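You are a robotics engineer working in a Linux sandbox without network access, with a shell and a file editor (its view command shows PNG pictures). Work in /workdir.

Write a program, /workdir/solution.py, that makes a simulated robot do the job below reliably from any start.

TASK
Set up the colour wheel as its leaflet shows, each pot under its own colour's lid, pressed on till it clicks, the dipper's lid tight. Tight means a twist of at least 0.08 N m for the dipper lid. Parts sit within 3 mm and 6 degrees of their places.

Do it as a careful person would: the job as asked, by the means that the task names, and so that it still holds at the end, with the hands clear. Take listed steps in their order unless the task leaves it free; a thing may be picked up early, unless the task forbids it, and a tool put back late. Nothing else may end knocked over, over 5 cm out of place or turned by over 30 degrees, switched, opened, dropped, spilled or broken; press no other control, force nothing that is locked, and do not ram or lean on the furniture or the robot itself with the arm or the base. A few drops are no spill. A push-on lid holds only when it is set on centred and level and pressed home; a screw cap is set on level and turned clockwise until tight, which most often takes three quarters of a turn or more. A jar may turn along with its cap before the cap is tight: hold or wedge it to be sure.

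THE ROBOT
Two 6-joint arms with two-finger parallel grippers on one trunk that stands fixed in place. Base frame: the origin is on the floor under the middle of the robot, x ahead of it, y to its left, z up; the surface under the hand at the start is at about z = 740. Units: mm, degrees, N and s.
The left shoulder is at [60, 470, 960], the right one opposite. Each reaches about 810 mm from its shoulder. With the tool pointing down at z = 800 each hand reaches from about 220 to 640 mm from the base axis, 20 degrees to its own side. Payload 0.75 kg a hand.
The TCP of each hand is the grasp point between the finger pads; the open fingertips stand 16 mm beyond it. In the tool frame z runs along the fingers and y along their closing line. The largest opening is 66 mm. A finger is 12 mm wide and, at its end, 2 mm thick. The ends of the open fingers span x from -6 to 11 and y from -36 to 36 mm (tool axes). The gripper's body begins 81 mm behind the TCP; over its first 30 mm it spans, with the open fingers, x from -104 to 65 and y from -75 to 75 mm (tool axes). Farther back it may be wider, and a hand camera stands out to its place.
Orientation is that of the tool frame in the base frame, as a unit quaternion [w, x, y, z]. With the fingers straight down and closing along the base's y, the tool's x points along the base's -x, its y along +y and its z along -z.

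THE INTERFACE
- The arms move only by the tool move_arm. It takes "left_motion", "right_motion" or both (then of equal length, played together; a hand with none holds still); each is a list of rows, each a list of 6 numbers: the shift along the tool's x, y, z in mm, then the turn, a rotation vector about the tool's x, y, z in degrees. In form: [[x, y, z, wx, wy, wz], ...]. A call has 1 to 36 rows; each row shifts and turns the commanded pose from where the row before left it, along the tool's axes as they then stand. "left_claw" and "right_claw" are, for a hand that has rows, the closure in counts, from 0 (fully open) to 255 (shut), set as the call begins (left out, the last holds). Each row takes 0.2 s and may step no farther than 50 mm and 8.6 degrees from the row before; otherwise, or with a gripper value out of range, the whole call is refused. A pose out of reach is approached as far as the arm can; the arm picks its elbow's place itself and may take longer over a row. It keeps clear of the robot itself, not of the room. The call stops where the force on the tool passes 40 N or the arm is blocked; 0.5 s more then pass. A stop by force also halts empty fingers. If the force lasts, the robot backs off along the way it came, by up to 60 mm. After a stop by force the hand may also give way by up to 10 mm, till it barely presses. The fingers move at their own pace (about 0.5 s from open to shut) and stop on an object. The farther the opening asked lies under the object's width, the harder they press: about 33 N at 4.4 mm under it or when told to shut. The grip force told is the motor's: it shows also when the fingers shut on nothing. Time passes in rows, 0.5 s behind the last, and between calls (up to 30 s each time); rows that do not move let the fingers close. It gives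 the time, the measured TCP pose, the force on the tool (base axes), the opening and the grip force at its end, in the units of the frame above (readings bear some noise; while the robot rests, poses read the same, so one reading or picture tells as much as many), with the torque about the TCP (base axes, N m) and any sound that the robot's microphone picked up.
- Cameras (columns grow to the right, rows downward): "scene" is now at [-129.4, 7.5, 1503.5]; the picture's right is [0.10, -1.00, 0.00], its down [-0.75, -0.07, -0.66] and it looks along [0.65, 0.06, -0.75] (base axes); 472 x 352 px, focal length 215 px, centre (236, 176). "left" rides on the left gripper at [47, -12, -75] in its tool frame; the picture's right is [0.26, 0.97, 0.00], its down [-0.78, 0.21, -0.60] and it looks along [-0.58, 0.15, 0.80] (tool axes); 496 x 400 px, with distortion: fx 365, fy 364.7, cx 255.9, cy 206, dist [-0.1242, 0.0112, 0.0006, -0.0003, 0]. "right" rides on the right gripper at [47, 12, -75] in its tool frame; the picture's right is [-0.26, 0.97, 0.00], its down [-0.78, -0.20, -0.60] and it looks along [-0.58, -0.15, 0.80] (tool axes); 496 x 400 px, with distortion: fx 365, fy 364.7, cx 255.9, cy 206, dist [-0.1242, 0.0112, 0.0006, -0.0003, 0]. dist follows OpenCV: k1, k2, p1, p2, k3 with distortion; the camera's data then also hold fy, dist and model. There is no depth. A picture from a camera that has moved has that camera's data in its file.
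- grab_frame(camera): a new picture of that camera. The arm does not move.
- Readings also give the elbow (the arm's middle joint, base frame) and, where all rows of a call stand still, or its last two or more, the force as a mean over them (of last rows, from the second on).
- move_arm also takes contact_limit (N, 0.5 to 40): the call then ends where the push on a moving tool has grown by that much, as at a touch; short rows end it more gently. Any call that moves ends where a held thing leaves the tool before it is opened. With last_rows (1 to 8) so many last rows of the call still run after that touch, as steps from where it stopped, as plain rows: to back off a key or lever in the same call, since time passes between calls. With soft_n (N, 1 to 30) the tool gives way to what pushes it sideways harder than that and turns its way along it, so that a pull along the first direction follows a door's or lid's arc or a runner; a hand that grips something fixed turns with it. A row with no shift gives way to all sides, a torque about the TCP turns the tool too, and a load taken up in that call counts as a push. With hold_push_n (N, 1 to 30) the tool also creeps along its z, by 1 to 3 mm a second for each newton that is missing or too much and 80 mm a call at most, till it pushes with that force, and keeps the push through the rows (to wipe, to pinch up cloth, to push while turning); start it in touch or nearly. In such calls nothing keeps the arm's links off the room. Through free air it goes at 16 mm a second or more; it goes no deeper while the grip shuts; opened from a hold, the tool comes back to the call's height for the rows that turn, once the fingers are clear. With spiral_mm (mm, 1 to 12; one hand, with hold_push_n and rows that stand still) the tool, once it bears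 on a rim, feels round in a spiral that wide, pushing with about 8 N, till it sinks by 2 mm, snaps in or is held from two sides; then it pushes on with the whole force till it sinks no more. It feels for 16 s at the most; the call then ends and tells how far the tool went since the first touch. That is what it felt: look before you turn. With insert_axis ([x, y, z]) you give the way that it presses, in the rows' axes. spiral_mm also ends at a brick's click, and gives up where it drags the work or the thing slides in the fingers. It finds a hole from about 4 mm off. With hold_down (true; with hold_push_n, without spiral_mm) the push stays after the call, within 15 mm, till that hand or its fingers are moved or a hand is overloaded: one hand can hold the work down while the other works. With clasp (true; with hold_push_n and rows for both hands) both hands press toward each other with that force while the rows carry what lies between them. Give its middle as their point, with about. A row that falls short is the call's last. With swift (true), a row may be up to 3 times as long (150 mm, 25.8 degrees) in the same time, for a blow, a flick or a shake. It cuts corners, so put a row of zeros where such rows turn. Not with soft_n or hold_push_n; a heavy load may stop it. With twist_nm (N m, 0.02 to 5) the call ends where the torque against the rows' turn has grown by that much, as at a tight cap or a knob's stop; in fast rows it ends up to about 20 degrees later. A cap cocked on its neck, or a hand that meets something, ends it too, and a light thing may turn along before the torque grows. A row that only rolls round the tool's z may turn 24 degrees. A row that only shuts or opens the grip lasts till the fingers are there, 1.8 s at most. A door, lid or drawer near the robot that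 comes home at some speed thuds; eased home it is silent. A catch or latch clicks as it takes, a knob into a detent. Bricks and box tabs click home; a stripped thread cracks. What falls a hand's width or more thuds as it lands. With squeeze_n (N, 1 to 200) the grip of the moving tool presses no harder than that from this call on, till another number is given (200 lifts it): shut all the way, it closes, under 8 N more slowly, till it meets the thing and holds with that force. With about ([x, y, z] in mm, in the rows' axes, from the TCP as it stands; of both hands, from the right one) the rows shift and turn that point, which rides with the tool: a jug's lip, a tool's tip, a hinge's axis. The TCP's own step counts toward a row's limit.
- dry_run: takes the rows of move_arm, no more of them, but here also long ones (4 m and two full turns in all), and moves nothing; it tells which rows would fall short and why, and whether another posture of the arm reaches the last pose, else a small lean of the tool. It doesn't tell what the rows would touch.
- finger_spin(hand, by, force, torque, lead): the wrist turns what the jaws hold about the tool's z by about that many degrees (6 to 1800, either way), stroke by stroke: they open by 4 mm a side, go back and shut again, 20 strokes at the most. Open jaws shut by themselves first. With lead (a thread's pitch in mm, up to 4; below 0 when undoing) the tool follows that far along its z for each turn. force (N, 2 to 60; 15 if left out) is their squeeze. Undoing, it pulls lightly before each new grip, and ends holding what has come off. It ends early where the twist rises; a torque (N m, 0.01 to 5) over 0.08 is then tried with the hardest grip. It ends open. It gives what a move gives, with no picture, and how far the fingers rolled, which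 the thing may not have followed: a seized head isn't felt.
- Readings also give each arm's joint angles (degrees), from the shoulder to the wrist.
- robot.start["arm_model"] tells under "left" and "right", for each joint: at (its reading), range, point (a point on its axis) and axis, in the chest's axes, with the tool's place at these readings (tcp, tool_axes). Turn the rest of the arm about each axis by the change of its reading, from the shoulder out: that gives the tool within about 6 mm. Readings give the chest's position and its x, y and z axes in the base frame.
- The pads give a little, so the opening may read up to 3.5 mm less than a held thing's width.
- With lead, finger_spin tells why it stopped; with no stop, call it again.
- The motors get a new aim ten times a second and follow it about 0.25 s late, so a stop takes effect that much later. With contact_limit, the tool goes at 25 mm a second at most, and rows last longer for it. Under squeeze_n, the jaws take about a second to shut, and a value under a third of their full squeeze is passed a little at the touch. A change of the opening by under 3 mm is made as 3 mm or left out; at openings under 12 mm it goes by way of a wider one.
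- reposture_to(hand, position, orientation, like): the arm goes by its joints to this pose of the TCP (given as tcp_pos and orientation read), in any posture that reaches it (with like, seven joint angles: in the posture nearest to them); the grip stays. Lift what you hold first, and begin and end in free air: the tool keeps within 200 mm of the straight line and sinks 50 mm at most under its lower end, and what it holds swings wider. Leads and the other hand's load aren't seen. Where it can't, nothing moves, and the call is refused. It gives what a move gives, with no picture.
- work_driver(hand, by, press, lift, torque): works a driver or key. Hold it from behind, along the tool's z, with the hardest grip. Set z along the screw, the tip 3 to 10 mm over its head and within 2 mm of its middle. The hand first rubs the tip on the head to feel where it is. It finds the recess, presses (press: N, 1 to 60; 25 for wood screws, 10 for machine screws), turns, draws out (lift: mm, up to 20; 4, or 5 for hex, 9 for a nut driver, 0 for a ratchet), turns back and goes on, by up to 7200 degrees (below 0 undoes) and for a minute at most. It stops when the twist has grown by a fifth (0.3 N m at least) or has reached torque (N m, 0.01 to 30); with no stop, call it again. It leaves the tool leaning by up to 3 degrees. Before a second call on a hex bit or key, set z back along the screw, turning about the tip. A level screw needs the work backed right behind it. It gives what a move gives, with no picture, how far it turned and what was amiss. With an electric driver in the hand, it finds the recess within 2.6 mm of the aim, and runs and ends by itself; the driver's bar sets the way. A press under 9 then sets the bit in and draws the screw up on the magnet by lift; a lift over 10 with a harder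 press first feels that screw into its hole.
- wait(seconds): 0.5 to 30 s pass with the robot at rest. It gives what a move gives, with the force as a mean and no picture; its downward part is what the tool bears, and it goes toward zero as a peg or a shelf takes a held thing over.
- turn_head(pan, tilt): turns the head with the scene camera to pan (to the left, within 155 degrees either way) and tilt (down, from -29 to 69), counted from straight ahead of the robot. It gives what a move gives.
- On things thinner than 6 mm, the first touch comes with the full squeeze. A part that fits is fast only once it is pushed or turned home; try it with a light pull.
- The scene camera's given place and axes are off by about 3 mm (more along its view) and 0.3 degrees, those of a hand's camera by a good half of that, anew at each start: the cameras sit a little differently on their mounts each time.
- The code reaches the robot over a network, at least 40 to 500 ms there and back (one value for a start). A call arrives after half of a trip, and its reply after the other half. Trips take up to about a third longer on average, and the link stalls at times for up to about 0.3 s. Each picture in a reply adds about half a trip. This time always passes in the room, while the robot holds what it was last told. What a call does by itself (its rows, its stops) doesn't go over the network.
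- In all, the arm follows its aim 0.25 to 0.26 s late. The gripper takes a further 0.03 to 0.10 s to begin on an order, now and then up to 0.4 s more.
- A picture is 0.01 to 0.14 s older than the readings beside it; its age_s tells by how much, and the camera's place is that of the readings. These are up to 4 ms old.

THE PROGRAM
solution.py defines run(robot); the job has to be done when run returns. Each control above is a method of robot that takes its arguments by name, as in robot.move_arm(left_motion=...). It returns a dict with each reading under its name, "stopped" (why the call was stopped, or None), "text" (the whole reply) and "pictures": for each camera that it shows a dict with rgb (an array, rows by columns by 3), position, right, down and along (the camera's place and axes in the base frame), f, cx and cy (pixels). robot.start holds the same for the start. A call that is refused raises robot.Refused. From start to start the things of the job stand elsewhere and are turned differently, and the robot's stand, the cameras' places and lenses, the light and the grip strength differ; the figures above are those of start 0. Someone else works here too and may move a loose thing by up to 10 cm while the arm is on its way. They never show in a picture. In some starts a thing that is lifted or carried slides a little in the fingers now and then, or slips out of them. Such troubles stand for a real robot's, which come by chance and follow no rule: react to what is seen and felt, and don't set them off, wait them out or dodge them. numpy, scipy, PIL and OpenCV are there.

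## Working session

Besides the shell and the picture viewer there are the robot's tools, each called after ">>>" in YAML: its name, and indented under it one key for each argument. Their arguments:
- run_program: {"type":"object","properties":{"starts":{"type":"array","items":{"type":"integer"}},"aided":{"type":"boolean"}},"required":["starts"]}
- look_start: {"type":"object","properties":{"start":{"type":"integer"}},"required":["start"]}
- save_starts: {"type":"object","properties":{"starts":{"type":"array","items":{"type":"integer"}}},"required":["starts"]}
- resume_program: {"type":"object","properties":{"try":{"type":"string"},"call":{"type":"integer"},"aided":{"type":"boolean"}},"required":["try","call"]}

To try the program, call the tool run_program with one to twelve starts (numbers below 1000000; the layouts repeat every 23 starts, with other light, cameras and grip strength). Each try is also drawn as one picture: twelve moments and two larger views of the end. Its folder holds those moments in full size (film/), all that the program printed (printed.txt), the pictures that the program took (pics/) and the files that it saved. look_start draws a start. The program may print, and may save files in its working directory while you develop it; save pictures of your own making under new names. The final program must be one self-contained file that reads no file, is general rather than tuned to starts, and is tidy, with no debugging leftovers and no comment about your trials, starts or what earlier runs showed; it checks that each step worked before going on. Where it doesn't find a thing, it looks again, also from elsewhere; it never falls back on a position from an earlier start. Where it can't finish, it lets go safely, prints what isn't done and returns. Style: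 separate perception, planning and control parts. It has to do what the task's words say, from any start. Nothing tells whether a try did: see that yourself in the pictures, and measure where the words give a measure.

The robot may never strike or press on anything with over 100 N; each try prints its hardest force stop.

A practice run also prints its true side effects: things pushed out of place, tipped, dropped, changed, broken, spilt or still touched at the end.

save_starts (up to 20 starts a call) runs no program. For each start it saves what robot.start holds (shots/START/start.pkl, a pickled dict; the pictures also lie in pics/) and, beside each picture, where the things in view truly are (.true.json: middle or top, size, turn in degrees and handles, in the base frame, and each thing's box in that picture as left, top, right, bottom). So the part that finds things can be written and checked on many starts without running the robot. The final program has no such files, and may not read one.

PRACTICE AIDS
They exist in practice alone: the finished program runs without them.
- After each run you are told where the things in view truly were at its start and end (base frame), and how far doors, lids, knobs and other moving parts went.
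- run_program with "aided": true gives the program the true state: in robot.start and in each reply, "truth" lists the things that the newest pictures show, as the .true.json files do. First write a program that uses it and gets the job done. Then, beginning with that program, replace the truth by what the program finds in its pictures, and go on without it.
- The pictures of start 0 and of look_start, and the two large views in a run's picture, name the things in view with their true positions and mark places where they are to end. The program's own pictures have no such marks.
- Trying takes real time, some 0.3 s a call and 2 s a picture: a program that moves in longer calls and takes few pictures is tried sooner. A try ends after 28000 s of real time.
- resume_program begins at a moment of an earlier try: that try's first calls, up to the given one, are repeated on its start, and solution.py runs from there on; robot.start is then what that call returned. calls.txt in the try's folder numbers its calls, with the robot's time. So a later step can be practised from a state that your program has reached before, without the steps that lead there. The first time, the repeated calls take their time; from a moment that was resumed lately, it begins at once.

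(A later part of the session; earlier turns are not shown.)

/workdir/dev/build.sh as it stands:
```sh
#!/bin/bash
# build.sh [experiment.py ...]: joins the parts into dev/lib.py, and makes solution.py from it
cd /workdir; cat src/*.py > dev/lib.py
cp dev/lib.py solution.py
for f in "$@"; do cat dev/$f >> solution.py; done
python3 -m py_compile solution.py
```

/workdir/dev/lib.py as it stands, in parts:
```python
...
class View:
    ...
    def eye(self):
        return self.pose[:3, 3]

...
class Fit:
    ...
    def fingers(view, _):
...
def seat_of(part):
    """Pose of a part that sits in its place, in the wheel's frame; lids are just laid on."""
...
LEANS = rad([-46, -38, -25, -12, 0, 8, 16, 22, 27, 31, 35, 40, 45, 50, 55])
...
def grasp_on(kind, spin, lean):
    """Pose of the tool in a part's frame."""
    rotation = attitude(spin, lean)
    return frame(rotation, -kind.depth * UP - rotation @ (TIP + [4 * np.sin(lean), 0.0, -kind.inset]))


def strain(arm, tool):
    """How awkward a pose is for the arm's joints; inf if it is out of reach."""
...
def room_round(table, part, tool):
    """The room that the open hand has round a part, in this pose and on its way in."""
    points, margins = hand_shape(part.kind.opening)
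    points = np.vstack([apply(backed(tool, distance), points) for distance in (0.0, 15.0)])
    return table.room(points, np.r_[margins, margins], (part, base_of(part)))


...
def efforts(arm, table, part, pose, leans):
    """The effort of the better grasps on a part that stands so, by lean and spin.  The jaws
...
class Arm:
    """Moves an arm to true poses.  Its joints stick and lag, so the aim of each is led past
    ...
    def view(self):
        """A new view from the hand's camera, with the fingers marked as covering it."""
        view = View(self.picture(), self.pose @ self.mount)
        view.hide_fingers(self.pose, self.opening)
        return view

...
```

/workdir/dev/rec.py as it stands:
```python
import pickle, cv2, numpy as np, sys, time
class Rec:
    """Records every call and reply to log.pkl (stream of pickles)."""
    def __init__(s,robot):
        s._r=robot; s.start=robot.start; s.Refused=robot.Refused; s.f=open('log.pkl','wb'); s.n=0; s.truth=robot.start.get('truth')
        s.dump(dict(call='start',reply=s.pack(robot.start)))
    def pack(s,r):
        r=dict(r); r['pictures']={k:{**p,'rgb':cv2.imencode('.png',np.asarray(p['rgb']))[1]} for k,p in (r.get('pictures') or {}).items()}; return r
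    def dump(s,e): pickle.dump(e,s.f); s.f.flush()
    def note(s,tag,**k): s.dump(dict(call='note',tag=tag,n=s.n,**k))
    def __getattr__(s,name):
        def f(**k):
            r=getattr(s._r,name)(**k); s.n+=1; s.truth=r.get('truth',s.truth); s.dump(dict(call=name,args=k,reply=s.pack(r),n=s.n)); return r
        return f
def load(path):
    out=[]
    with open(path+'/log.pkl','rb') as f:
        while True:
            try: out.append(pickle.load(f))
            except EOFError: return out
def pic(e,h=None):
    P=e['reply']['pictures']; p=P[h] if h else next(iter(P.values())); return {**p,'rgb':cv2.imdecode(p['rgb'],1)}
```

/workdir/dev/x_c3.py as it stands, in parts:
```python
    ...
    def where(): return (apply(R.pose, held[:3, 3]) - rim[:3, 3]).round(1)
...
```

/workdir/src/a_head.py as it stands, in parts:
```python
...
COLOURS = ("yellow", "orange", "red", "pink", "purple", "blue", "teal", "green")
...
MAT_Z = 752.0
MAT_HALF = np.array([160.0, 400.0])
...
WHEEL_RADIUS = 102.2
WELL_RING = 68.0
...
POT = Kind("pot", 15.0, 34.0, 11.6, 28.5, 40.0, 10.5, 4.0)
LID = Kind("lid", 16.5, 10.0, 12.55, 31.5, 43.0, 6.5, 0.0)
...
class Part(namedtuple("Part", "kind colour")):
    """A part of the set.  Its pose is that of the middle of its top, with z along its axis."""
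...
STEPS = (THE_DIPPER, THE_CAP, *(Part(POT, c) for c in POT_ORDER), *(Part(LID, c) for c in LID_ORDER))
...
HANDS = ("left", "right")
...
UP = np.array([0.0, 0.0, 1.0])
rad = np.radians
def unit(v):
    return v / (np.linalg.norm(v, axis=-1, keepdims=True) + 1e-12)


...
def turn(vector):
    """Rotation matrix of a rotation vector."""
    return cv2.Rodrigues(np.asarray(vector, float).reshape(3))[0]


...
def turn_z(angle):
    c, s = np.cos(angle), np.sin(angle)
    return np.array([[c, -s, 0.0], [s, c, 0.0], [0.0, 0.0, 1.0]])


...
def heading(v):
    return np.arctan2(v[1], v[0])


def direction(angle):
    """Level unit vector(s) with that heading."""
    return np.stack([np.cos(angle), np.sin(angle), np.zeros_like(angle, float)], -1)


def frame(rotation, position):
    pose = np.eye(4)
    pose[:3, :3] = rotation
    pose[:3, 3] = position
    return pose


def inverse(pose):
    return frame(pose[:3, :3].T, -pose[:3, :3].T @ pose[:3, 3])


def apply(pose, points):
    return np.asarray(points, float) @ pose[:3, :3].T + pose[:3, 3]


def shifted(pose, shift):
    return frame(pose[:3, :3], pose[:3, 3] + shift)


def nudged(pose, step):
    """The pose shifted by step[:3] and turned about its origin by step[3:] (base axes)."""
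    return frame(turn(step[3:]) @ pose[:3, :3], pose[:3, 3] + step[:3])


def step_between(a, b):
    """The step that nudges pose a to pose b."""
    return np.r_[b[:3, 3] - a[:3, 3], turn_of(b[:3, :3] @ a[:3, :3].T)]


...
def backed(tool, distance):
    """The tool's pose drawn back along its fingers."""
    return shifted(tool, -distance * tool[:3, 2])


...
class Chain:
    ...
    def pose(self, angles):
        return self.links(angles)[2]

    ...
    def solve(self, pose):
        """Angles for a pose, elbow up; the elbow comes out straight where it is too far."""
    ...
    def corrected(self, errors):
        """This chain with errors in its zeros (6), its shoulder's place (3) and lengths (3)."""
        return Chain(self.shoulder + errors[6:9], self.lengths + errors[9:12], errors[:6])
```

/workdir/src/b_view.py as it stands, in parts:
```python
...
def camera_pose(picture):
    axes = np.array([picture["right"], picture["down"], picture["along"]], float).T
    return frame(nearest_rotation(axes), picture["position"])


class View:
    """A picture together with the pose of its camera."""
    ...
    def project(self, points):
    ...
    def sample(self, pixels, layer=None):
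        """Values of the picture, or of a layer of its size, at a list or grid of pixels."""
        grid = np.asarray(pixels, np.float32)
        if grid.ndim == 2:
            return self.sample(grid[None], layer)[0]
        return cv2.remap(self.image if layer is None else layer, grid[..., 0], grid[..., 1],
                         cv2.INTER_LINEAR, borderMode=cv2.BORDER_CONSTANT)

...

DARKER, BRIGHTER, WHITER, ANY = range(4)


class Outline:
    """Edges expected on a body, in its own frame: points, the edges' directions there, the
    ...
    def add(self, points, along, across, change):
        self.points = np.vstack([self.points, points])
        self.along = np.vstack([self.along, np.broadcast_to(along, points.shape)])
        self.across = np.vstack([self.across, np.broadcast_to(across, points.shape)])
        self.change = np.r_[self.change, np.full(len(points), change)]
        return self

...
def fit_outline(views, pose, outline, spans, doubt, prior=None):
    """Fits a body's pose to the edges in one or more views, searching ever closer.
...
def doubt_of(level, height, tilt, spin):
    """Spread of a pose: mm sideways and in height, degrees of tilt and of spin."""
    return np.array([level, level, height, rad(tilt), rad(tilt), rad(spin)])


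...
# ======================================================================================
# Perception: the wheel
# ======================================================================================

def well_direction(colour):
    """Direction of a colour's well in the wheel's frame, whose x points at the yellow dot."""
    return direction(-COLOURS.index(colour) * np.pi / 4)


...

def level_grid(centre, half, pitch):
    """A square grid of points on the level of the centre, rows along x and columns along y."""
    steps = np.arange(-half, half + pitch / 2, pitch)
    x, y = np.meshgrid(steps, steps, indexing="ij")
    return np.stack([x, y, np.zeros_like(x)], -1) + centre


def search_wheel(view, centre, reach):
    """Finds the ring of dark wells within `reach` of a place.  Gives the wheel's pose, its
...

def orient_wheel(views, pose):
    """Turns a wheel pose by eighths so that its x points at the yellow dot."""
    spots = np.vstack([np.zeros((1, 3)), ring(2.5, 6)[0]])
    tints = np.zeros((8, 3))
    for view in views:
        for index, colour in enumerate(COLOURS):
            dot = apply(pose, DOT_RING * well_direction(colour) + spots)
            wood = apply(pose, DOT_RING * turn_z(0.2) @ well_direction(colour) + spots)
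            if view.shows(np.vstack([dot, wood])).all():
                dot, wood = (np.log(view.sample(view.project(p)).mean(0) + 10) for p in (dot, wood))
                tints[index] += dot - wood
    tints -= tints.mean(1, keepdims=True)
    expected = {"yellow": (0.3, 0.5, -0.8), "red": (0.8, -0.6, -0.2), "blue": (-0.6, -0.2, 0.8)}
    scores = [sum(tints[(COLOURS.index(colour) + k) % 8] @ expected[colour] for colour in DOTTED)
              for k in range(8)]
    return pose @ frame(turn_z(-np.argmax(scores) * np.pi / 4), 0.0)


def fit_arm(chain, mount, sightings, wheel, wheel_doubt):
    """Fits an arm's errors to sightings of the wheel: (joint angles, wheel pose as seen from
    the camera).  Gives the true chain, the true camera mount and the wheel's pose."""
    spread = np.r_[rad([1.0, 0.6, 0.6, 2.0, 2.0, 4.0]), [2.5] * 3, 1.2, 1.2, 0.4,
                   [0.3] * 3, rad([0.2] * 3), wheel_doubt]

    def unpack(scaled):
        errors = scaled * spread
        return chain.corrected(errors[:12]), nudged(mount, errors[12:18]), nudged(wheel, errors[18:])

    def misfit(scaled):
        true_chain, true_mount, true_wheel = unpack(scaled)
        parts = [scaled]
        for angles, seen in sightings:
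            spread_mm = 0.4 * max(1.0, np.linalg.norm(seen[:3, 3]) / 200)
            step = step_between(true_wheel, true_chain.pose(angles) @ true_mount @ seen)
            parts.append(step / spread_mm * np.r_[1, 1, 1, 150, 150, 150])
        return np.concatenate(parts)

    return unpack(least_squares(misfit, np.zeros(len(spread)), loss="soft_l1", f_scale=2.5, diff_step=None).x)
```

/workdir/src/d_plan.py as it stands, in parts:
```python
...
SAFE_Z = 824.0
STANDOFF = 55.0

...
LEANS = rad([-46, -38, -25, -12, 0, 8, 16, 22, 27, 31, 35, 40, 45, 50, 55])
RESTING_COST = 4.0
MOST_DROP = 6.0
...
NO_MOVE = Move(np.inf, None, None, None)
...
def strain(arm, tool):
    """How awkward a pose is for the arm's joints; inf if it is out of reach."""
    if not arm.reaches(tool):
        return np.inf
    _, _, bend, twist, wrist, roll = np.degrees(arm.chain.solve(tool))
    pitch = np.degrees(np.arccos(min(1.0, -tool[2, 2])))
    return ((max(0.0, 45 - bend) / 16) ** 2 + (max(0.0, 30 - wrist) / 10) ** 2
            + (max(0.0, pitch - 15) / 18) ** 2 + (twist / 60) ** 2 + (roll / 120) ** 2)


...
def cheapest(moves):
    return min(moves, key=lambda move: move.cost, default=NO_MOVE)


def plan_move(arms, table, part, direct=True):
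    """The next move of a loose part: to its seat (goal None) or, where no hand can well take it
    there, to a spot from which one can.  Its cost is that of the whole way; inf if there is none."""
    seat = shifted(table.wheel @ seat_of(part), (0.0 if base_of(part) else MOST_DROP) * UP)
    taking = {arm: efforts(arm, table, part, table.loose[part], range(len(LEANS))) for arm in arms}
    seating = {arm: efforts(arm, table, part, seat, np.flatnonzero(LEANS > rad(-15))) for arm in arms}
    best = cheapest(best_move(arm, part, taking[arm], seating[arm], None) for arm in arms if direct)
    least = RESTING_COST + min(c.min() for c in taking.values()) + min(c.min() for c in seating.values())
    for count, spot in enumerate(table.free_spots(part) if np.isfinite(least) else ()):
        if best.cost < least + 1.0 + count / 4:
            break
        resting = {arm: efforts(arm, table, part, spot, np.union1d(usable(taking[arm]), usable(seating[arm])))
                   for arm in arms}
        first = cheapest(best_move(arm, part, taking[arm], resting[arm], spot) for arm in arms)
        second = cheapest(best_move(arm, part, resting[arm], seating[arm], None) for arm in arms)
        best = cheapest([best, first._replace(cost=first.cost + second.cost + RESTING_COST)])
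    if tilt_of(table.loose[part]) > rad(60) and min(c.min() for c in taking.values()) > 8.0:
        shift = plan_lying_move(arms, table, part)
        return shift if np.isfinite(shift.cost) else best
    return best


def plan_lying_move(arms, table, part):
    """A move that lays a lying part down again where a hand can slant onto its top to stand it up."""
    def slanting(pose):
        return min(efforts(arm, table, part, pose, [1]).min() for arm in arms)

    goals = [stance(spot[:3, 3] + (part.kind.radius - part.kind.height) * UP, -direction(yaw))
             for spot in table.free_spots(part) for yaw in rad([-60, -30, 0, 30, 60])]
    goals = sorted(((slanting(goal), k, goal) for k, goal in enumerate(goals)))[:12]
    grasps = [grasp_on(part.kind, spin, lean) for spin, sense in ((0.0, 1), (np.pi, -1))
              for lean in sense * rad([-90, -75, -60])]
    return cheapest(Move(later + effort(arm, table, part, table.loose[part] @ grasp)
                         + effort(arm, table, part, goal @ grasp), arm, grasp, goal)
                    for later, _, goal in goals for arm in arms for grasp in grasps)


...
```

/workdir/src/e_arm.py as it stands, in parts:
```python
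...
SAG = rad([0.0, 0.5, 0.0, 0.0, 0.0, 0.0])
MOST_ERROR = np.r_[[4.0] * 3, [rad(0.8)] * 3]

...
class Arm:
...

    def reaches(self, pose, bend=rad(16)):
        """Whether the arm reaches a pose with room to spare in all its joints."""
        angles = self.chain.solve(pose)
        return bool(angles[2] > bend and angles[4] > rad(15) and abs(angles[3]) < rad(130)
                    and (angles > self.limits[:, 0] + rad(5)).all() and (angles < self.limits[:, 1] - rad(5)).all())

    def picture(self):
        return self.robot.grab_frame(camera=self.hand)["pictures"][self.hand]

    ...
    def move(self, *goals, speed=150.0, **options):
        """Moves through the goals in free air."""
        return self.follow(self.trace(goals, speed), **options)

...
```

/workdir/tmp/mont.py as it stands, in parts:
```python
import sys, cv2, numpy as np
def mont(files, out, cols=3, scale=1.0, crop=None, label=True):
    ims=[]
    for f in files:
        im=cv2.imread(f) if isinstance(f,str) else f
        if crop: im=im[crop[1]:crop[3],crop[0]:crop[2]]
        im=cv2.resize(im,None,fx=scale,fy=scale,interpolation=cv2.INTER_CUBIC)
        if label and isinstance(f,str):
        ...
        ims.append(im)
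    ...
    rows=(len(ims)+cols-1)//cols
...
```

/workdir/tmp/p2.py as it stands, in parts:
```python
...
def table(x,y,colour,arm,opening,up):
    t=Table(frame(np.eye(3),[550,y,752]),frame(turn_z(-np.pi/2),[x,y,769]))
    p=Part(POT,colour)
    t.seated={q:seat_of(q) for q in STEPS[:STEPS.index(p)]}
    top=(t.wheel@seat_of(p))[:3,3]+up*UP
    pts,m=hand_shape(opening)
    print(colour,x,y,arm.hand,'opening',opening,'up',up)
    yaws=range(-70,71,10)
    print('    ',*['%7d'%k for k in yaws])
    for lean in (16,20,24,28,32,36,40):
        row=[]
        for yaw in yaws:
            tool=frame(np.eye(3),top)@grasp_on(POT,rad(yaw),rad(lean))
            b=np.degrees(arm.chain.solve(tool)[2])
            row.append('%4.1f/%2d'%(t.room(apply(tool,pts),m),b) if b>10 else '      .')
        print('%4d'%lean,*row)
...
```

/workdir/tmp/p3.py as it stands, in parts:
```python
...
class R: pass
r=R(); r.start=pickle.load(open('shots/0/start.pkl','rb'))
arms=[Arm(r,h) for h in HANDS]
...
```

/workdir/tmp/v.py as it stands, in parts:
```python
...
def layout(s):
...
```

```bash
cd /workdir && cat > tmp/p4.py <<'EOF'
from v import *
import pickle, time, json, sys
class R: pass
r=R(); r.start=pickle.load(open('shots/0/start.pkl','rb'))
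arms=[Arm(r,h) for h in HANDS]
def show(s,p,seated=False):
    t=layout(s); pose=t.loose[p]; print(s,p,pose[:3,3],t.wheel[:3,3], [(str(q),o[:2,3].round()) for q,o in t.loose.items() if q!=p and np.linalg.norm(o[:2,3]-pose[:2,3])<160])
    if seated:
        for q in STEPS[:STEPS.index(p)]: t.seated[q]=seat_of(q); t.loose.pop(q,None)
    for a in arms:
        for lean in (35,40,45,50,55):
            row=[]
            for yaw in range(-80,81,10):
                tool=frame(np.eye(3),pose[:3,3])@grasp_on(p.kind,rad(yaw),rad(lean))
                b=np.degrees(a.chain.solve(tool)[2])
                row.append('%4.1f/%2d'%(room_round(t,p,tool),b) if b>10 else '    .  ')
            print(a.hand[0],lean,*row)
show(11,Part(POT,'yellow')); show(11,Part(POT,'orange')); show(17,Part(LID,'purple'))
t=layout(4); p=Part(POT,'blue'); print(t.loose[p][:3,3])
for a in arms:
    for lean in (-90,-75,-60,-46,-38):
      for spin,sn in ((0,1),(np.pi,-1)):
        tool=t.loose[p]@grasp_on(POT,spin,rad(lean*sn)); print(a.hand,lean,spin,tool[:3,2],tool[:3,0],np.degrees(a.chain.solve(tool)),room_round(t,p,tool))
EOF
python3 tmp/p4.py
```

```text
11 yellow pot [430. 212. 786.] [510. -40. 769.] [('red pot', array([344., 249.])), ('purple pot', array([350., 130.])), ('blue pot', array([421., 274.])), ('green pot', array([460., 342.]))]
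l 35 24.5/102 20.3/106 17.7/109 15.5/111 10.4/112  7.9/113  7.9/111 10.4/109 14.8/106 17.8/102 19.0/98 20.6/93 23.0/88 26.2/82 29.2/76 32.6/70 36.3/64
l 40 20.4/104 17.2/109 14.5/112 12.4/114  8.2/116  5.7/116  6.1/114  9.4/112 14.9/109 18.0/104 19.6/99 21.2/94 23.6/87 26.3/81 26.7/74 26.8/68 28.9/61
l 45 11.1/106 11.0/110 11.3/114  9.2/117  6.1/119  3.6/119  4.4/117  8.7/114 15.1/111 18.2/106 20.1/100 20.4/94 18.2/87 18.2/80 18.2/73 18.4/65 21.4/57
l 50  1.7/107  1.7/112  3.8/116  6.0/119  4.4/121  1.7/121  3.2/119  5.6/116  7.6/112 18.4/107 19.0/101 12.3/94  9.6/87  9.6/79  9.6/71 10.1/62 14.2/54
l 55 -2.9/107 -2.9/113  2.4/118  2.9/121 -2.6/123 -2.6/123 -2.6/121 -2.6/118  3.6/113 16.0/107 11.0/101  4.7/94  0.9/86  0.9/77  1.0/69  1.7/60  7.9/50
r 35     .       .       .       .       .       .       .       .       .       .       .       .       .       .       .       .       .  
r 40     .       .       .       .       .       .       .       .       .       .       .       .       .       .       .       .       .  
r 45     .       .       .       .       .       .       .       .       .       .       .       .       .       .       .       .       .  
r 50     .       .       .       .       .       .       .       .       .       .       .       .       .       .       .       .       .  
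r 55     .       .       .       .       .       .       .       .       .       .       .       .       .       .       .       .       .  
11 orange pot [653. -22. 786.] [510. -40. 769.] [('pink pot', array([630.,  95.]))]
l 35     .       .       .       .       .       .       .       .       .       .       .       .       .       .       .       .       .  
l 40     .       .       .       .       .       .       .       .       .       .       .       .       .       .       .       .       .  
l 45     .       .       .       .       .       .       .       .       .       .       .       .       .       .       .       .       .  
l 50     .       .       .       .       .       .       .       .       .       .       .       .       .       .       .       .       .  
l 55     .       .       .       .   -0.6/11     .       .       .       .       .       .       .       .       .       .       .       .  
r 35     .       .       .       .       .       .       .       .       .       .       .       .       .       .       .       .       .  
r 40     .       .       .       .       .       .       .       .       .       .       .       .       .       .       .       .       .  
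r 45     .       .       .       .       .       .       .       .       .       .       .   65.1/16 62.7/18 57.4/11     .       .       .  
r 50     .       .       .       .       .       .       .       .       .       .   68.4/21 64.4/28 57.6/29 51.4/25 46.8/13     .       .  
r 55     .       .       .       .       .       .       .       .       .   68.4/16 68.8/29 58.5/35 47.9/36 46.8/32 38.4/23     .       .  
17 purple lid [664. -70. 762.] [510. -40. 769.] [('red lid', array([ 667., -176.]))]
l 35     .       .       .       .       .       .       .       .       .       .       .       .       .       .       .       .       .  
l 40     .       .       .       .       .       .       .       .       .       .       .       .       .       .       .       .       .  
l 45     .       .       .       .       .       .       .       .       .       .       .       .       .       .       .       .       .  
l 50     .       .       .       .       .       .       .       .       .       .       .       .       .       .       .       .       .  
l 55     .       .       .       .       .       .       .       .       .       .       .       .       .       .       .       .       .  
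r 35     .       .       .       .       .       .       .       .       .       .       .       .       .       .       .       .       .  
r 40     .       .       .       .       .       .       .       .       .       .   44.6/21 38.4/25 35.0/24 29.7/18     .       .       .  
r 45     .       .       .       .       .       .       .       .       .   51.3/23 43.1/31 35.9/34 30.9/34 22.8/29 18.3/19     .       .  
r 50     .       .       .       .       .       .       .       .   -1.0/16 -1.0/31 -1.0/38 -1.0/41 -1.0/41 17.4/37  9.8/28     .       .  
r 55     .       .       .       .       .       .       .       .   -1.0/24 -1.0/37 -1.0/43 -1.0/46 -1.0/46 -1.0/42 -1.0/34 -1.4/17     .  
[326. 143. 755.]
left -90 0 [ 0. -0.  1.] [-1.  0.  0.] [-49.88 124.84  19.1  180.   143.94  49.88] -1.0
left -90 3.141592653589793 [-0. -0.  1.] [ 1. -0.  0.] [ -50.54  123.59   22.18 -180.    145.77 -129.46] -1.0
left -75 0 [ 0.26 -0.    0.97] [-0.97  0.    0.26] [-55.97 116.18  40.23 157.56 145.81  36.18] -1.0
left -75 3.141592653589793 [ 0.26 -0.    0.97] [ 0.97 -0.   -0.26] [ -56.72  115.36   42.15  156.63  146.95 -144.11] -1.0
left -60 0 [ 0.5  -0.    0.87] [-0.87  0.    0.5 ] [-62.52 108.96  55.72 135.49 140.74  21.74] -1.0
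left -60 3.141592653589793 [ 0.5  -0.    0.87] [ 0.87 -0.   -0.5 ] [ -63.29  108.12   57.34  134.24  141.43 -158.92] -1.0
left -46 0 [ 0.69 -0.    0.72] [-0.72  0.    0.69] [-68.44 101.79  68.2  120.23 131.61  12.49] -1.0
left -46 3.141592653589793 [ 0.69 -0.    0.72] [ 0.72 -0.   -0.69] [ -69.14  100.85   69.65  119.19  131.96 -168.03] -1.0
left -38 0 [ 0.79 -0.    0.62] [-0.62  0.    0.79] [-71.47  97.36  74.69 114.03 125.11   9.23] -1.0
left -38 3.141592653589793 [ 0.79 -0.    0.62] [ 0.62  0.   -0.79] [ -72.09   96.36   76.05  113.21  125.33 -171.14] -1.0
right -90 0 [ 0. -0.  1.] [-1.  0.  0.] [  65.79  121.83    0.   -180.    121.83  -65.79] -1.0
right -90 3.141592653589793 [-0. -0.  1.] [ 1. -0.  0.] [  66.29  121.93    0.   -180.    121.93  113.71] -1.0
right -75 0 [ 0.26 -0.    0.97] [-0.97  0.    0.26] [  70.19  122.17    0.   -164.27  116.11  -62.48] -1.0
right -75 3.141592653589793 [ 0.26 -0.    0.97] [ 0.97 -0.   -0.26] [  70.7   122.15    0.   -164.2   116.2   117.05] -1.0
right -60 0 [ 0.5  -0.    0.87] [-0.87  0.    0.5 ] [  74.5   121.43    0.   -149.21  109.72  -60.87] -1.0
right -60 3.141592653589793 [ 0.5  -0.    0.87] [ 0.87 -0.   -0.5 ] [  74.98  121.27    0.   -149.12  109.8   118.67] -1.0
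right -46 0 [ 0.69 -0.    0.72] [-0.72  0.    0.69] [  78.1   119.74    0.   -135.66  103.44  -60.87] -1.0
right -46 3.141592653589793 [ 0.69 -0.    0.72] [ 0.72 -0.   -0.69] [  78.51  119.47    0.   -135.57  103.5   118.67] -1.0
right -38 0 [ 0.79 -0.    0.62] [-0.62  0.    0.79] [  79.86  118.37    0.   -128.07   99.82  -61.53] -1.0
right -38 3.141592653589793 [ 0.79 -0.    0.62] [ 0.62  0.   -0.79] [  80.22  118.03    0.   -127.98   99.86  118.01] -1.0
```

```bash
cd /workdir && python3 - <<'EOF'
s=open('src/a_head.py').read()
s=s.replace('''    """The tool's pose drawn back along its fingers."""
    return shifted(tool, -distance * tool[:3, 2])''','''    """The tool's pose drawn back along its fingers and a little upwards."""
    return shifted(tool, distance * unit(0.4 * UP - tool[:3, 2]))''')
open('src/a_head.py','w').write(s)
s=open('src/d_plan.py').read()
s=s.replace('''    grasps = [grasp_on(part.kind, spin, lean) for spin, sense in ((0.0, 1), (np.pi, -1))
              for lean in sense * rad([-90, -75, -60])]''','''    grasps = [grasp_on(part.kind, spin, rad(lean)) for spin in (0.0, np.pi) for lean in (-90, -75, -60, 75, 90, 105)]''')
s=s.replace('''    return min(moves, key=lambda move: move.cost, default=NO_MOVE)''','''    return min([NO_MOVE, *moves], key=lambda move: move.cost)''')
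s=s.replace('STANDOFF = 55.0','STANDOFF = 50.0')
open('src/d_plan.py','w').write(s)
s=open('src/e_arm.py').read()
s=s.replace('angles[4] > rad(15)','angles[4] > rad(9)')
open('src/e_arm.py','w').write(s)
EOF
dev/build.sh && (python3 tmp/p3.py 4 8 9 11 13 > tmp/o1.txt & python3 tmp/p3.py 14 17 20 21 22 > tmp/o2.txt; wait; cat tmp/o1.txt tmp/o2.txt)
```

```text
4 [510. -40.] 4s L31:2 - L31:2 L15:1 L31:3 L0:4>R8:0 L0:4>R22:0 L0:6>R27:2 L89:7>L50:8 L15:1 - - L35:3 R27:2 L22:0 R15:0 R0:0 R8:0
8 [510. -90.] 5s L15:4>R15:0 - L31:2 L27:3 L15:4>R0:0 L0:4>R8:0 R35:4 L0:4>R22:0 R31:2 R45:14>R15:1 - - R22:2 R22:0 R8:0 R8:0 R11:4 R0:0
9 [520. -36.] 5s L31:3 - L22:1 L22:0 NONE [660.  31.] 0 NONE [336. 124.] 90 L89:7>R45:9 L0:8>R31:4 L89:7>L50:8 L15:1 - R27:4 R35:6 R27:3 L22:0 R15:0 R0:0 -
11 [510. -40.] 5s L31:2 - L31:2 L15:2 NONE [653. -22.] 0 L0:4>R8:0 L0:4>R22:0 R27:3 L31:3 L45:15>L15:1 - - R31:5 R27:2 R15:0 R22:1 R8:0 R0:1
13 [510. -40.] 6s L27:3 - L35:3 L89:7>L54:9 L31:3 R35:4 L0:4>R22:0 L0:6>R27:2 L89:7>L50:8 L15:1 - - R31:5 R27:2 R15:1 R15:0 R8:0 R0:1
14 [510.  60.] 5s L15:0 - L27:2 L8:0 L15:0 L89:7>L54:9 L27:3 L22:2 L15:1 L8:0 - - R0:4>L15:0 R15:5>L8:0 L27:2 R31:2 R15:1 R22:1
17 [510. -40.] 4s L27:2 - L31:2 L15:1 L31:3 L0:4>R8:0 L0:4>R22:0 R35:6 L31:3 L15:1 - - R31:5 NONE [664. -70.] 0 R15:0 R27:1 R8:0 R8:0
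20 [ 510. -140.] 5s L8:4>R8:0 - R31:3 R35:5 NONE [662. -29.] 0 R22:0 L75:9>R45:8 R22:1 L8:4>R15:0 R15:0 - - R15:1 R15:0 R0:0 R15:0 R11:0 R8:0
21 [517.  40.] 5s L15:0 - L27:1 L8:0 L50:12 L27:3 L0:7>R31:3 L27:4 L15:1 L89:7>L54:9 - - L22:0 R45:11>L8:0 L8:0 R22:0 R15:0 R22:1
22 [ 510. -140.] 6s L31:7>R8:0 - R35:4 R15:0 L22:4>R0:0 L8:4>R15:0 L8:4>R8:0 R15:0 L45:17>R22:0 L8:4>R15:0 - - R15:0 R15:0 R22:2 R15:0 R8:0 R0:0
```

```bash
cd /workdir && cat > tmp/p4.py <<'EOF'
from v import *
import pickle, time, json, sys
class R: pass
r=R(); r.start=pickle.load(open('shots/0/start.pkl','rb'))
arms=[Arm(r,h) for h in HANDS]
def show(s,p,seated=False):
    t=layout(s); pose=t.loose[p]; print(s,p,pose[:3,3],t.wheel[:3,3])
    if seated:
        for q in STEPS[:STEPS.index(p)]: t.seated[q]=seat_of(q); t.loose.pop(q,None)
    for a in arms:
        print(a.hand,efforts(a,t,p,pose,range(len(LEANS))).min(1))
    a=arms[1]
    tool=pose@grasp_on(p.kind,rad(40),rad(45)); print(np.degrees(a.chain.solve(tool)),np.degrees(a.chain.solve(backed(tool,50))),room_round(t,p,tool),strain(a,tool))
show(11,Part(POT,'orange')); show(17,Part(LID,'purple'));show(17,Part(LID,'purple'),True)
EOF
python3 tmp/p4.py
```

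```text
11 orange pot [653. -22. 786.] [510. -40. 769.]
left [inf inf inf inf inf inf inf inf inf inf inf inf inf inf inf]
right [inf inf inf inf inf inf inf inf inf inf inf inf inf inf inf]
[ 48.31  92.43   0.   -44.97  83.56  86.98] [ 50.47  89.03   0.   -44.88  87.49  86.11] 13.208340774870038 inf
17 purple lid [664. -70. 762.] [510. -40. 769.]
left [inf inf inf inf inf inf inf inf inf inf inf inf inf inf inf]
right [inf inf inf inf inf inf inf inf inf inf inf inf inf inf inf]
[  27.99   93.18    0.     24.14  125.75 -144.73] [  27.17   90.34    0.     24.43  128.68 -144.21] -95.46359296205014 inf
17 purple lid [664. -70. 762.] [510. -40. 769.]
left [inf inf inf inf inf inf inf inf inf inf inf inf inf inf inf]
right [inf inf inf inf inf inf inf inf inf inf inf inf inf inf inf]
[  27.99   93.18    0.     24.14  125.75 -144.73] [  27.17   90.34    0.     24.43  128.68 -144.21] -95.46359296205014 inf
```

```bash
cd /workdir && python3 - <<'EOF'
s=open('src/e_arm.py').read()
old=s[s.index('    def reaches'):s.index('    def picture')]
new='''    def reaches(self, pose, bend=rad(16)):
        """Whether the arm reaches a pose with its elbow and wrist bent and no joint at its end."""
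        angles = self.chain.solve(pose)
        return bool(angles[2] > bend and angles[4] > rad(9) and abs(angles[3]) < rad(130)
                    and (angles > self.limits[:, 0] + SPARE).all() and (angles < self.limits[:, 1] - SPARE).all())

'''
s=s.replace(old,new).replace('MOST_ERROR =','SPARE = rad([5.0, 0.7, 5.0, 5.0, 5.0, 5.0])\nMOST_ERROR =')
open('src/e_arm.py','w').write(s)
s=open('src/d_plan.py').read()
s=s.replace('''    _, _, bend, twist, wrist, roll = np.degrees(arm.chain.solve(tool))''','''    _, lean, bend, twist, wrist, roll = np.degrees(arm.chain.solve(tool))''')
s=s.replace('''    return ((max(0.0, 45 - bend) / 16) ** 2 + (max(0.0, 30 - wrist) / 10) ** 2
''','''    return ((max(0.0, lean - 76) / 2) ** 2 + (max(0.0, 45 - bend) / 16) ** 2 + (max(0.0, 30 - wrist) / 10) ** 2
''')
s=s.replace('np.flatnonzero(LEANS > rad(-15))','SEATING_LEANS').replace('RESTING_COST = 4.0','SEATING_LEANS = np.flatnonzero((LEANS > rad(-15)) & (LEANS < rad(42)))\nRESTING_COST = 4.0')
open('src/d_plan.py','w').write(s)
EOF
dev/build.sh && (python3 tmp/p3.py 1 4 8 9 11 13 > tmp/o1.txt & python3 tmp/p3.py 14 17 19 20 21 22 > tmp/o2.txt; wait; cat tmp/o1.txt tmp/o2.txt)
```

```text
1 [510.  10.] 4s L22:0 - L8:0 L15:0 L27:1 R15:0 L0:5>R22:1 L31:6 L22:1 L8:0 - - R0:5>L22:1 R15:4>L15:0 R22:2 R27:1 R8:0 R15:0
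4 [510. -40.] 6s L31:2 - L31:2 L15:1 L31:3 L0:4>R8:0 L0:4>R22:0 L0:6>R27:2 L89:6>L45:14>L27:2 L15:1 - - L35:3 R27:2 L22:0 R15:0 R0:0 R8:0
8 [510. -90.] 5s L15:4>R15:0 - L31:2 L27:3 L15:4>R0:0 L0:4>R8:0 R35:4 L0:4>R22:0 R31:2 R45:14>R15:1 - - R22:2 R22:0 R8:0 R8:0 R11:4 R0:0
9 [520. -36.] 8s L31:3 - L22:1 L22:0 L50:19>R8:0 NONE [336. 124.] 90 L89:7>L45:13>R22:0 L0:8>R27:4 L89:7>L45:14>L31:2 L15:1 - R27:4 R35:6 R27:3 L22:0 R15:0 R0:0 -
11 [510. -40.] 5s [early orange pot R50:19] L31:2 - L31:2 L15:2 R0:0 L0:4>R8:0 L0:4>R22:0 R27:3 L31:3 L45:15>L15:1 - - R31:5 R27:2 R15:0 R22:1 R8:0 R0:1
13 [510. -40.] 8s L27:3 - L35:3 L89:7>L54:13>R8:0 L31:3 R35:4 L0:4>R22:0 L0:6>R27:2 L89:6>L45:14>L31:2 L15:1 - - R31:5 R27:2 R15:1 R15:0 R8:0 R0:1
14 [510.  60.] 6s L15:0 - L27:2 L8:0 L15:0 L89:7>L54:14>R22:1 L27:3 L22:2 L15:1 L8:0 - - R0:4>L15:0 R15:5>L8:0 L27:2 R31:2 R15:1 R22:1
17 [510. -40.] 5s [early purple lid R45:13] L27:2 - L31:2 L15:1 L31:3 L0:4>R8:0 L0:4>R22:0 R31:5 L31:3 L15:1 - - R31:5 L22:0 R15:0 R27:1 R8:0 R8:0
19 [518. -24.] 4s L27:2 - L22:0 L15:0 L27:2 L0:4>R15:0 R35:3 L0:9>R31:5 L27:2 L15:0 - - R0:6>L27:2 R31:3 R22:2 R27:2 R8:0 R8:0
20 [ 510. -140.] 7s L8:4>R8:0 - R31:3 R35:5 R54:22>R0:0 R22:0 L75:8>R37:13>R8:0 R22:1 L8:4>R15:0 R15:0 - - R15:1 R15:0 R0:0 R15:0 R11:0 R8:0
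21 [517.  40.] 5s L15:0 - L27:1 L8:0 L45:13>R15:0 L27:3 L31:5 L27:4 L15:1 L89:7>L54:13>L8:0 - - L22:0 R40:9>L8:0 L8:0 R22:0 R15:0 R22:1
22 [ 510. -140.] 5s L31:7>R8:0 - R35:4 R15:0 L22:4>R0:0 L8:4>R15:0 L8:4>R8:0 R15:0 L45:17>R22:0 L8:4>R15:0 - - R15:0 R15:0 R22:2 R15:0 R8:0 R0:0
```

```bash
cd /workdir && python3 - <<'EOF'
s=open('src/b_view.py').read()
old=s[s.index('def level_grid'):s.index('def orient_wheel')]
new='''def search_wheel(view, guess, reach, empty_wells=COLOURS):
    """Finds the bright wheel and its dark wells within `reach` of a guessed pose and within a
    sixteenth of a turn.  Gives its pose and its contrast, about 1 at best."""
    plan = Overhead(view, guess[:3, 3], reach + WHEEL_RADIUS + 14, 1.5)
    light = np.log(plan.colours.mean(2) + 10)
    wood = (plan.colours[..., 0] > 1.15 * plan.colours[..., 2]).astype(np.float32)
    radius = np.linalg.norm(plan.offsets(23), axis=2)
    well = (np.tanh(2 * plan.contrast(light, abs(radius - 20) < 2.5, radius < 14))
            * plan.mean(wood, radius < 22.5)[0] ** 4)
    radius = np.linalg.norm(plan.offsets(WHEEL_RADIUS + 14), axis=2) - WHEEL_RADIUS
    rim = np.tanh(4 * plan.contrast(warmth(plan.colours), abs(radius + 7) < 5, abs(radius - 8) < 5, least=0.3))
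    best = (-np.inf, guess)
    for spin in rad(np.arange(-21, 24, 3)):
        rotation = turn_z(spin) @ guess[:3, :3]
        shifts = [np.round(WELL_RING / plan.pitch * rotation @ well_direction(c)).astype(int) for c in empty_wells]
        total = (3 * rim + sum(np.roll(well, -shift[:2], (0, 1)) for shift in shifts)) / (3 + len(shifts))
        score, place = plan.peak(total - 0.02 * abs(spin), reach)
        best = max(best, (score, frame(rotation, place)), key=lambda found: found[0])
    return best[1], best[0]


'''
s=s.replace(old,new)
s=s.replace('''DARKER, BRIGHTER, WHITER, ANY = range(4)
''','''def warmth(colours):
    """High on bright wood, low on the grey mat."""
    return 1.5 * np.log(colours[..., 0] + 10) - np.log(colours[..., 2] + 10)


class Overhead:
    """A view redrawn as from straight above, on a square grid round a centre and on its level."""

    def __init__(self, view, centre, half, pitch):
        self.pitch, self.centre = pitch, centre
        self.grid = self.offsets(half) + centre
        pixels = view.project(self.grid)
        self.colours = view.sample(pixels)
        self.seen = (view.sample(pixels, view.open) > 0.99).astype(np.float32)

    def offsets(self, half):
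        count = int(half / self.pitch)
        x, y = np.meshgrid(*[np.arange(-count, count + 1) * self.pitch] * 2, indexing="ij")
        return np.stack([x, y, np.zeros_like(x)], -1)

    def mean(self, layer, zone):
        """A layer's mean over a zone round each point, and the share of the zone in view."""
        kernel = (zone / zone.sum()).astype(np.float32)
        total, cover = (cv2.filter2D(a.astype(np.float32), -1, kernel, borderType=cv2.BORDER_CONSTANT)
                        for a in (layer * self.seen, self.seen))
        return total / (cover + 1e-3), cover

    def contrast(self, layer, high, low, least=1.0):
        """How much a layer is higher in one zone than in another; it fades where less than the
        share `least` of them is in view."""
        (first, first_cover), (second, second_cover) = self.mean(layer, high), self.mean(layer, low)
        return (first - second) * np.clip(np.minimum(first_cover, second_cover) / least, 0, 1) ** 4

    def peak(self, layer, reach=np.inf):
        """A layer's highest value within reach of the centre, and its place."""
        layer = np.where(np.abs(self.grid - self.centre).max(2) <= reach, layer, -np.inf)
        index = np.unravel_index(layer.argmax(), layer.shape)
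        return layer[index], self.grid[index]


DARKER, BRIGHTER, WHITER, ANY = range(4)
''')
s=s.replace('''# Perception: the wheel
# ======================================================================================
''','''# Perception: the mat and the wheel
# ======================================================================================

def search_mat(view, centre):
    """The pose of the grey mat, which lies under the given point, on the wooden table."""
    plan = Overhead(view, np.r_[centre[:2], MAT_Z], 800, 6.0)
    best = (-np.inf, None)
    for spin in rad(np.arange(-12, 13, 2)):
        off = (np.abs(plan.offsets(480) @ turn_z(spin))[..., :2] - MAT_HALF).max(2)
        score, place = plan.peak(plan.contrast(warmth(plan.colours), abs(off - 14) < 12, abs(off + 14) < 12, 0.5), 300)
        best = max(best, (score, frame(turn_z(spin), place)), key=lambda found: found[0])
    return best[1]


def mat_outline(view, pose):
    """The mat's top edges, where its sides don't show behind them."""
    outline = Outline()
    for outward in direction(np.arange(4) * np.pi / 2):
        along = np.cross(UP, outward)
        middle = outward * np.r_[MAT_HALF, 0.0]
        if (apply(inverse(pose), view.eye) - middle) @ outward < 30:
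            spread = np.abs(along[:2]) @ MAT_HALF - 15
            outline.add(middle + np.arange(-spread, spread, 12)[:, None] * along, along, outward, BRIGHTER)
    return outline

''')
old=s[s.index('def fit_arm'):]
new='''def fit_arm(chain, mount, sightings, wheel):
    """Fits an arm's errors to sightings of the wheel: (joint angles, wheel pose as seen from
    the camera).  Gives the true chain, the true camera mount, the wheel's pose and the
    greatest misfit in mm."""
    spread = np.r_[rad([1.0, 0.6, 0.6, 2.0, 2.0, 4.0]), [2.5] * 3, 1.2, 1.2, 0.4,
                   [0.3] * 3, rad([0.2] * 3), doubt_of(30, 0.2, 0.05, 10)]

    def unpack(scaled):
        errors = scaled * spread
        return chain.corrected(errors[:12]), nudged(mount, errors[12:18]), nudged(wheel, errors[18:])

    def steps(scaled):
        true_chain, true_mount, true_wheel = unpack(scaled)
        return np.array([step_between(true_wheel, true_chain.pose(angles) @ true_mount @ seen)
                         for angles, seen in sightings])

    weights = np.outer([2.5 / max(1.0, np.linalg.norm(seen[:3, 3]) / 200) for _, seen in sightings],
                       [1, 1, 1, 150, 150, 150])
    best = least_squares(lambda scaled: np.r_[scaled, (steps(scaled) * weights).ravel()], np.zeros(len(spread)),
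                         method="lm", xtol=1e-4, ftol=1e-4).x
    return (*unpack(best), np.abs(steps(best)[:, :3]).max())
'''
s=s.replace(old,new)
open('src/b_view.py','w').write(s)
EOF
dev/build.sh; cat > tmp/m1.py <<'EOF'
from v import *
import pickle,time
for s in list(range(23)):
    st=pickle.load(open('shots/%d/start.pkl'%s,'rb')); p=st['pictures']['scene']; v=View(p,camera_pose(p)); t=layout(s)
    t0=time.time()
    w,c=search_wheel(v,frame(np.eye(3),[500,0,769.]),300)
    m=search_mat(v,w[:3,3])
    f=fit_outline([v],m,mat_outline,(4,2),doubt_of(10,0.1,0.01,3))
    print(s,'%.2f'%c,(w[:3,3]-t.wheel[:3,3])[:2],np.degrees(heading(w[:3,0])).round(),'mat',(m[:3,3]-t.wheel[:3,3])[:2],(f.pose[:3,3]-t.wheel[:3,3])[:2],np.degrees(heading(f.pose[:3,0])).round(1),f.matched,f.in_view,t.wheel[:2,3],'%.1f'%(time.time()-t0))
EOF
python3 tmp/m1.py
```

```text
0 0.85 [-2.5  3. ] 0.0 mat [39.5  3. ] [40.78  1.59] 0.2 69 115 [510.  60.] 0.7
1 0.86 [-1.  2.] 0.0 mat [47.  2.] [51.18  2.26] 0.4 70 115 [510.  10.] 0.7
2 0.89 [-1.  -4.5] 0.0 mat [41.  -4.5] [52.87 -4.5 ] 1.1 75 115 [510.  60.] 0.7
3 0.84 [ 0.5 -0.5] 0.0 mat [42.5 -0.5] [45.56 -1.78] -0.6 60 115 [510. -40.] 0.7
4 0.82 [ 2.  -0.5] 0.0 mat [44.  -0.5] [47.64  0.52] -0.5 67 115 [510. -40.] 0.7
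5 0.85 [-4.   0.5] 0.0 mat [38.   0.5] [38.15  0.7 ] 0.4 94 115 [510.  10.] 0.7
6 0.80 [ 9.5 -1. ] 0.0 mat [51.5 -1. ] [55.57 -1.08] 0.3 82 115 [ 510. -140.] 0.7
7 0.87 [ 3.  -6.5] 0.0 mat [45.  -6.5] [53.14 -6.49] 0.0 75 115 [515. -40.] 0.7
8 0.80 [-5.5 -3. ] 0.0 mat [36.5 -3. ] [36.17 -4.24] 0.2 95 115 [510. -90.] 0.7
9 0.84 [1. 0.] 0.0 mat [43.  0.] [45.61  0.74] 1.2 75 115 [520. -36.] 0.7
10 0.81 [5. 3.] 0.0 mat [47.  3.] [51.65  2.33] 0.0 60 115 [510. -90.] 0.7
11 0.86 [-2.5  2.5] 0.0 mat [39.5  2.5] [39.2  2.3] 0.3 65 115 [510. -40.] 0.7
12 0.77 [-1.5 -4. ] 0.0 mat [40.5 -4. ] [41.41 -4.97] -1.0 61 115 [ 518. -140.] 0.7
13 0.73 [ 3.5 -2. ] 0.0 mat [45.5 -2. ] [48.1  -1.43] 0.1 88 115 [510. -40.] 0.7
14 0.87 [3.5 0. ] 0.0 mat [45.5  0. ] [49.7   0.76] -0.1 80 115 [510.  60.] 0.7
15 0.78 [-4.  -2.5] 0.0 mat [38.  -2.5] [49.29 -2.66] -1.3 65 115 [510.  10.] 0.7
16 0.87 [-1.  0.] 0.0 mat [41.  0.] [40.63  0.86] -1.1 67 115 [510.  60.] 0.7
17 0.84 [-13.    2.5] 0.0 mat [29.   2.5] [26.8  -1.16] 0.3 57 115 [510. -40.] 0.7
18 0.88 [-7.   5.5] 0.0 mat [35.  11.5] [37.08 12.41] -0.3 62 115 [510. -40.] 0.7
19 0.90 [-1.5 -1.5] 0.0 mat [40.5 -1.5] [41.05 -1.5 ] -0.7 85 115 [518. -24.] 0.7
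20 0.79 [8.  3.5] 0.0 mat [50.   3.5] [55.05  3.17] 0.2 83 115 [ 510. -140.] 0.7
21 0.86 [-2. -1.] 0.0 mat [40. -1.] [49.66 -1.07] 0.4 62 115 [517.  40.] 0.7
22 0.84 [-10.    3.5] 0.0 mat [32.   3.5] [32.44 -0.45] -0.2 65 115 [ 510. -140.] 0.7
```

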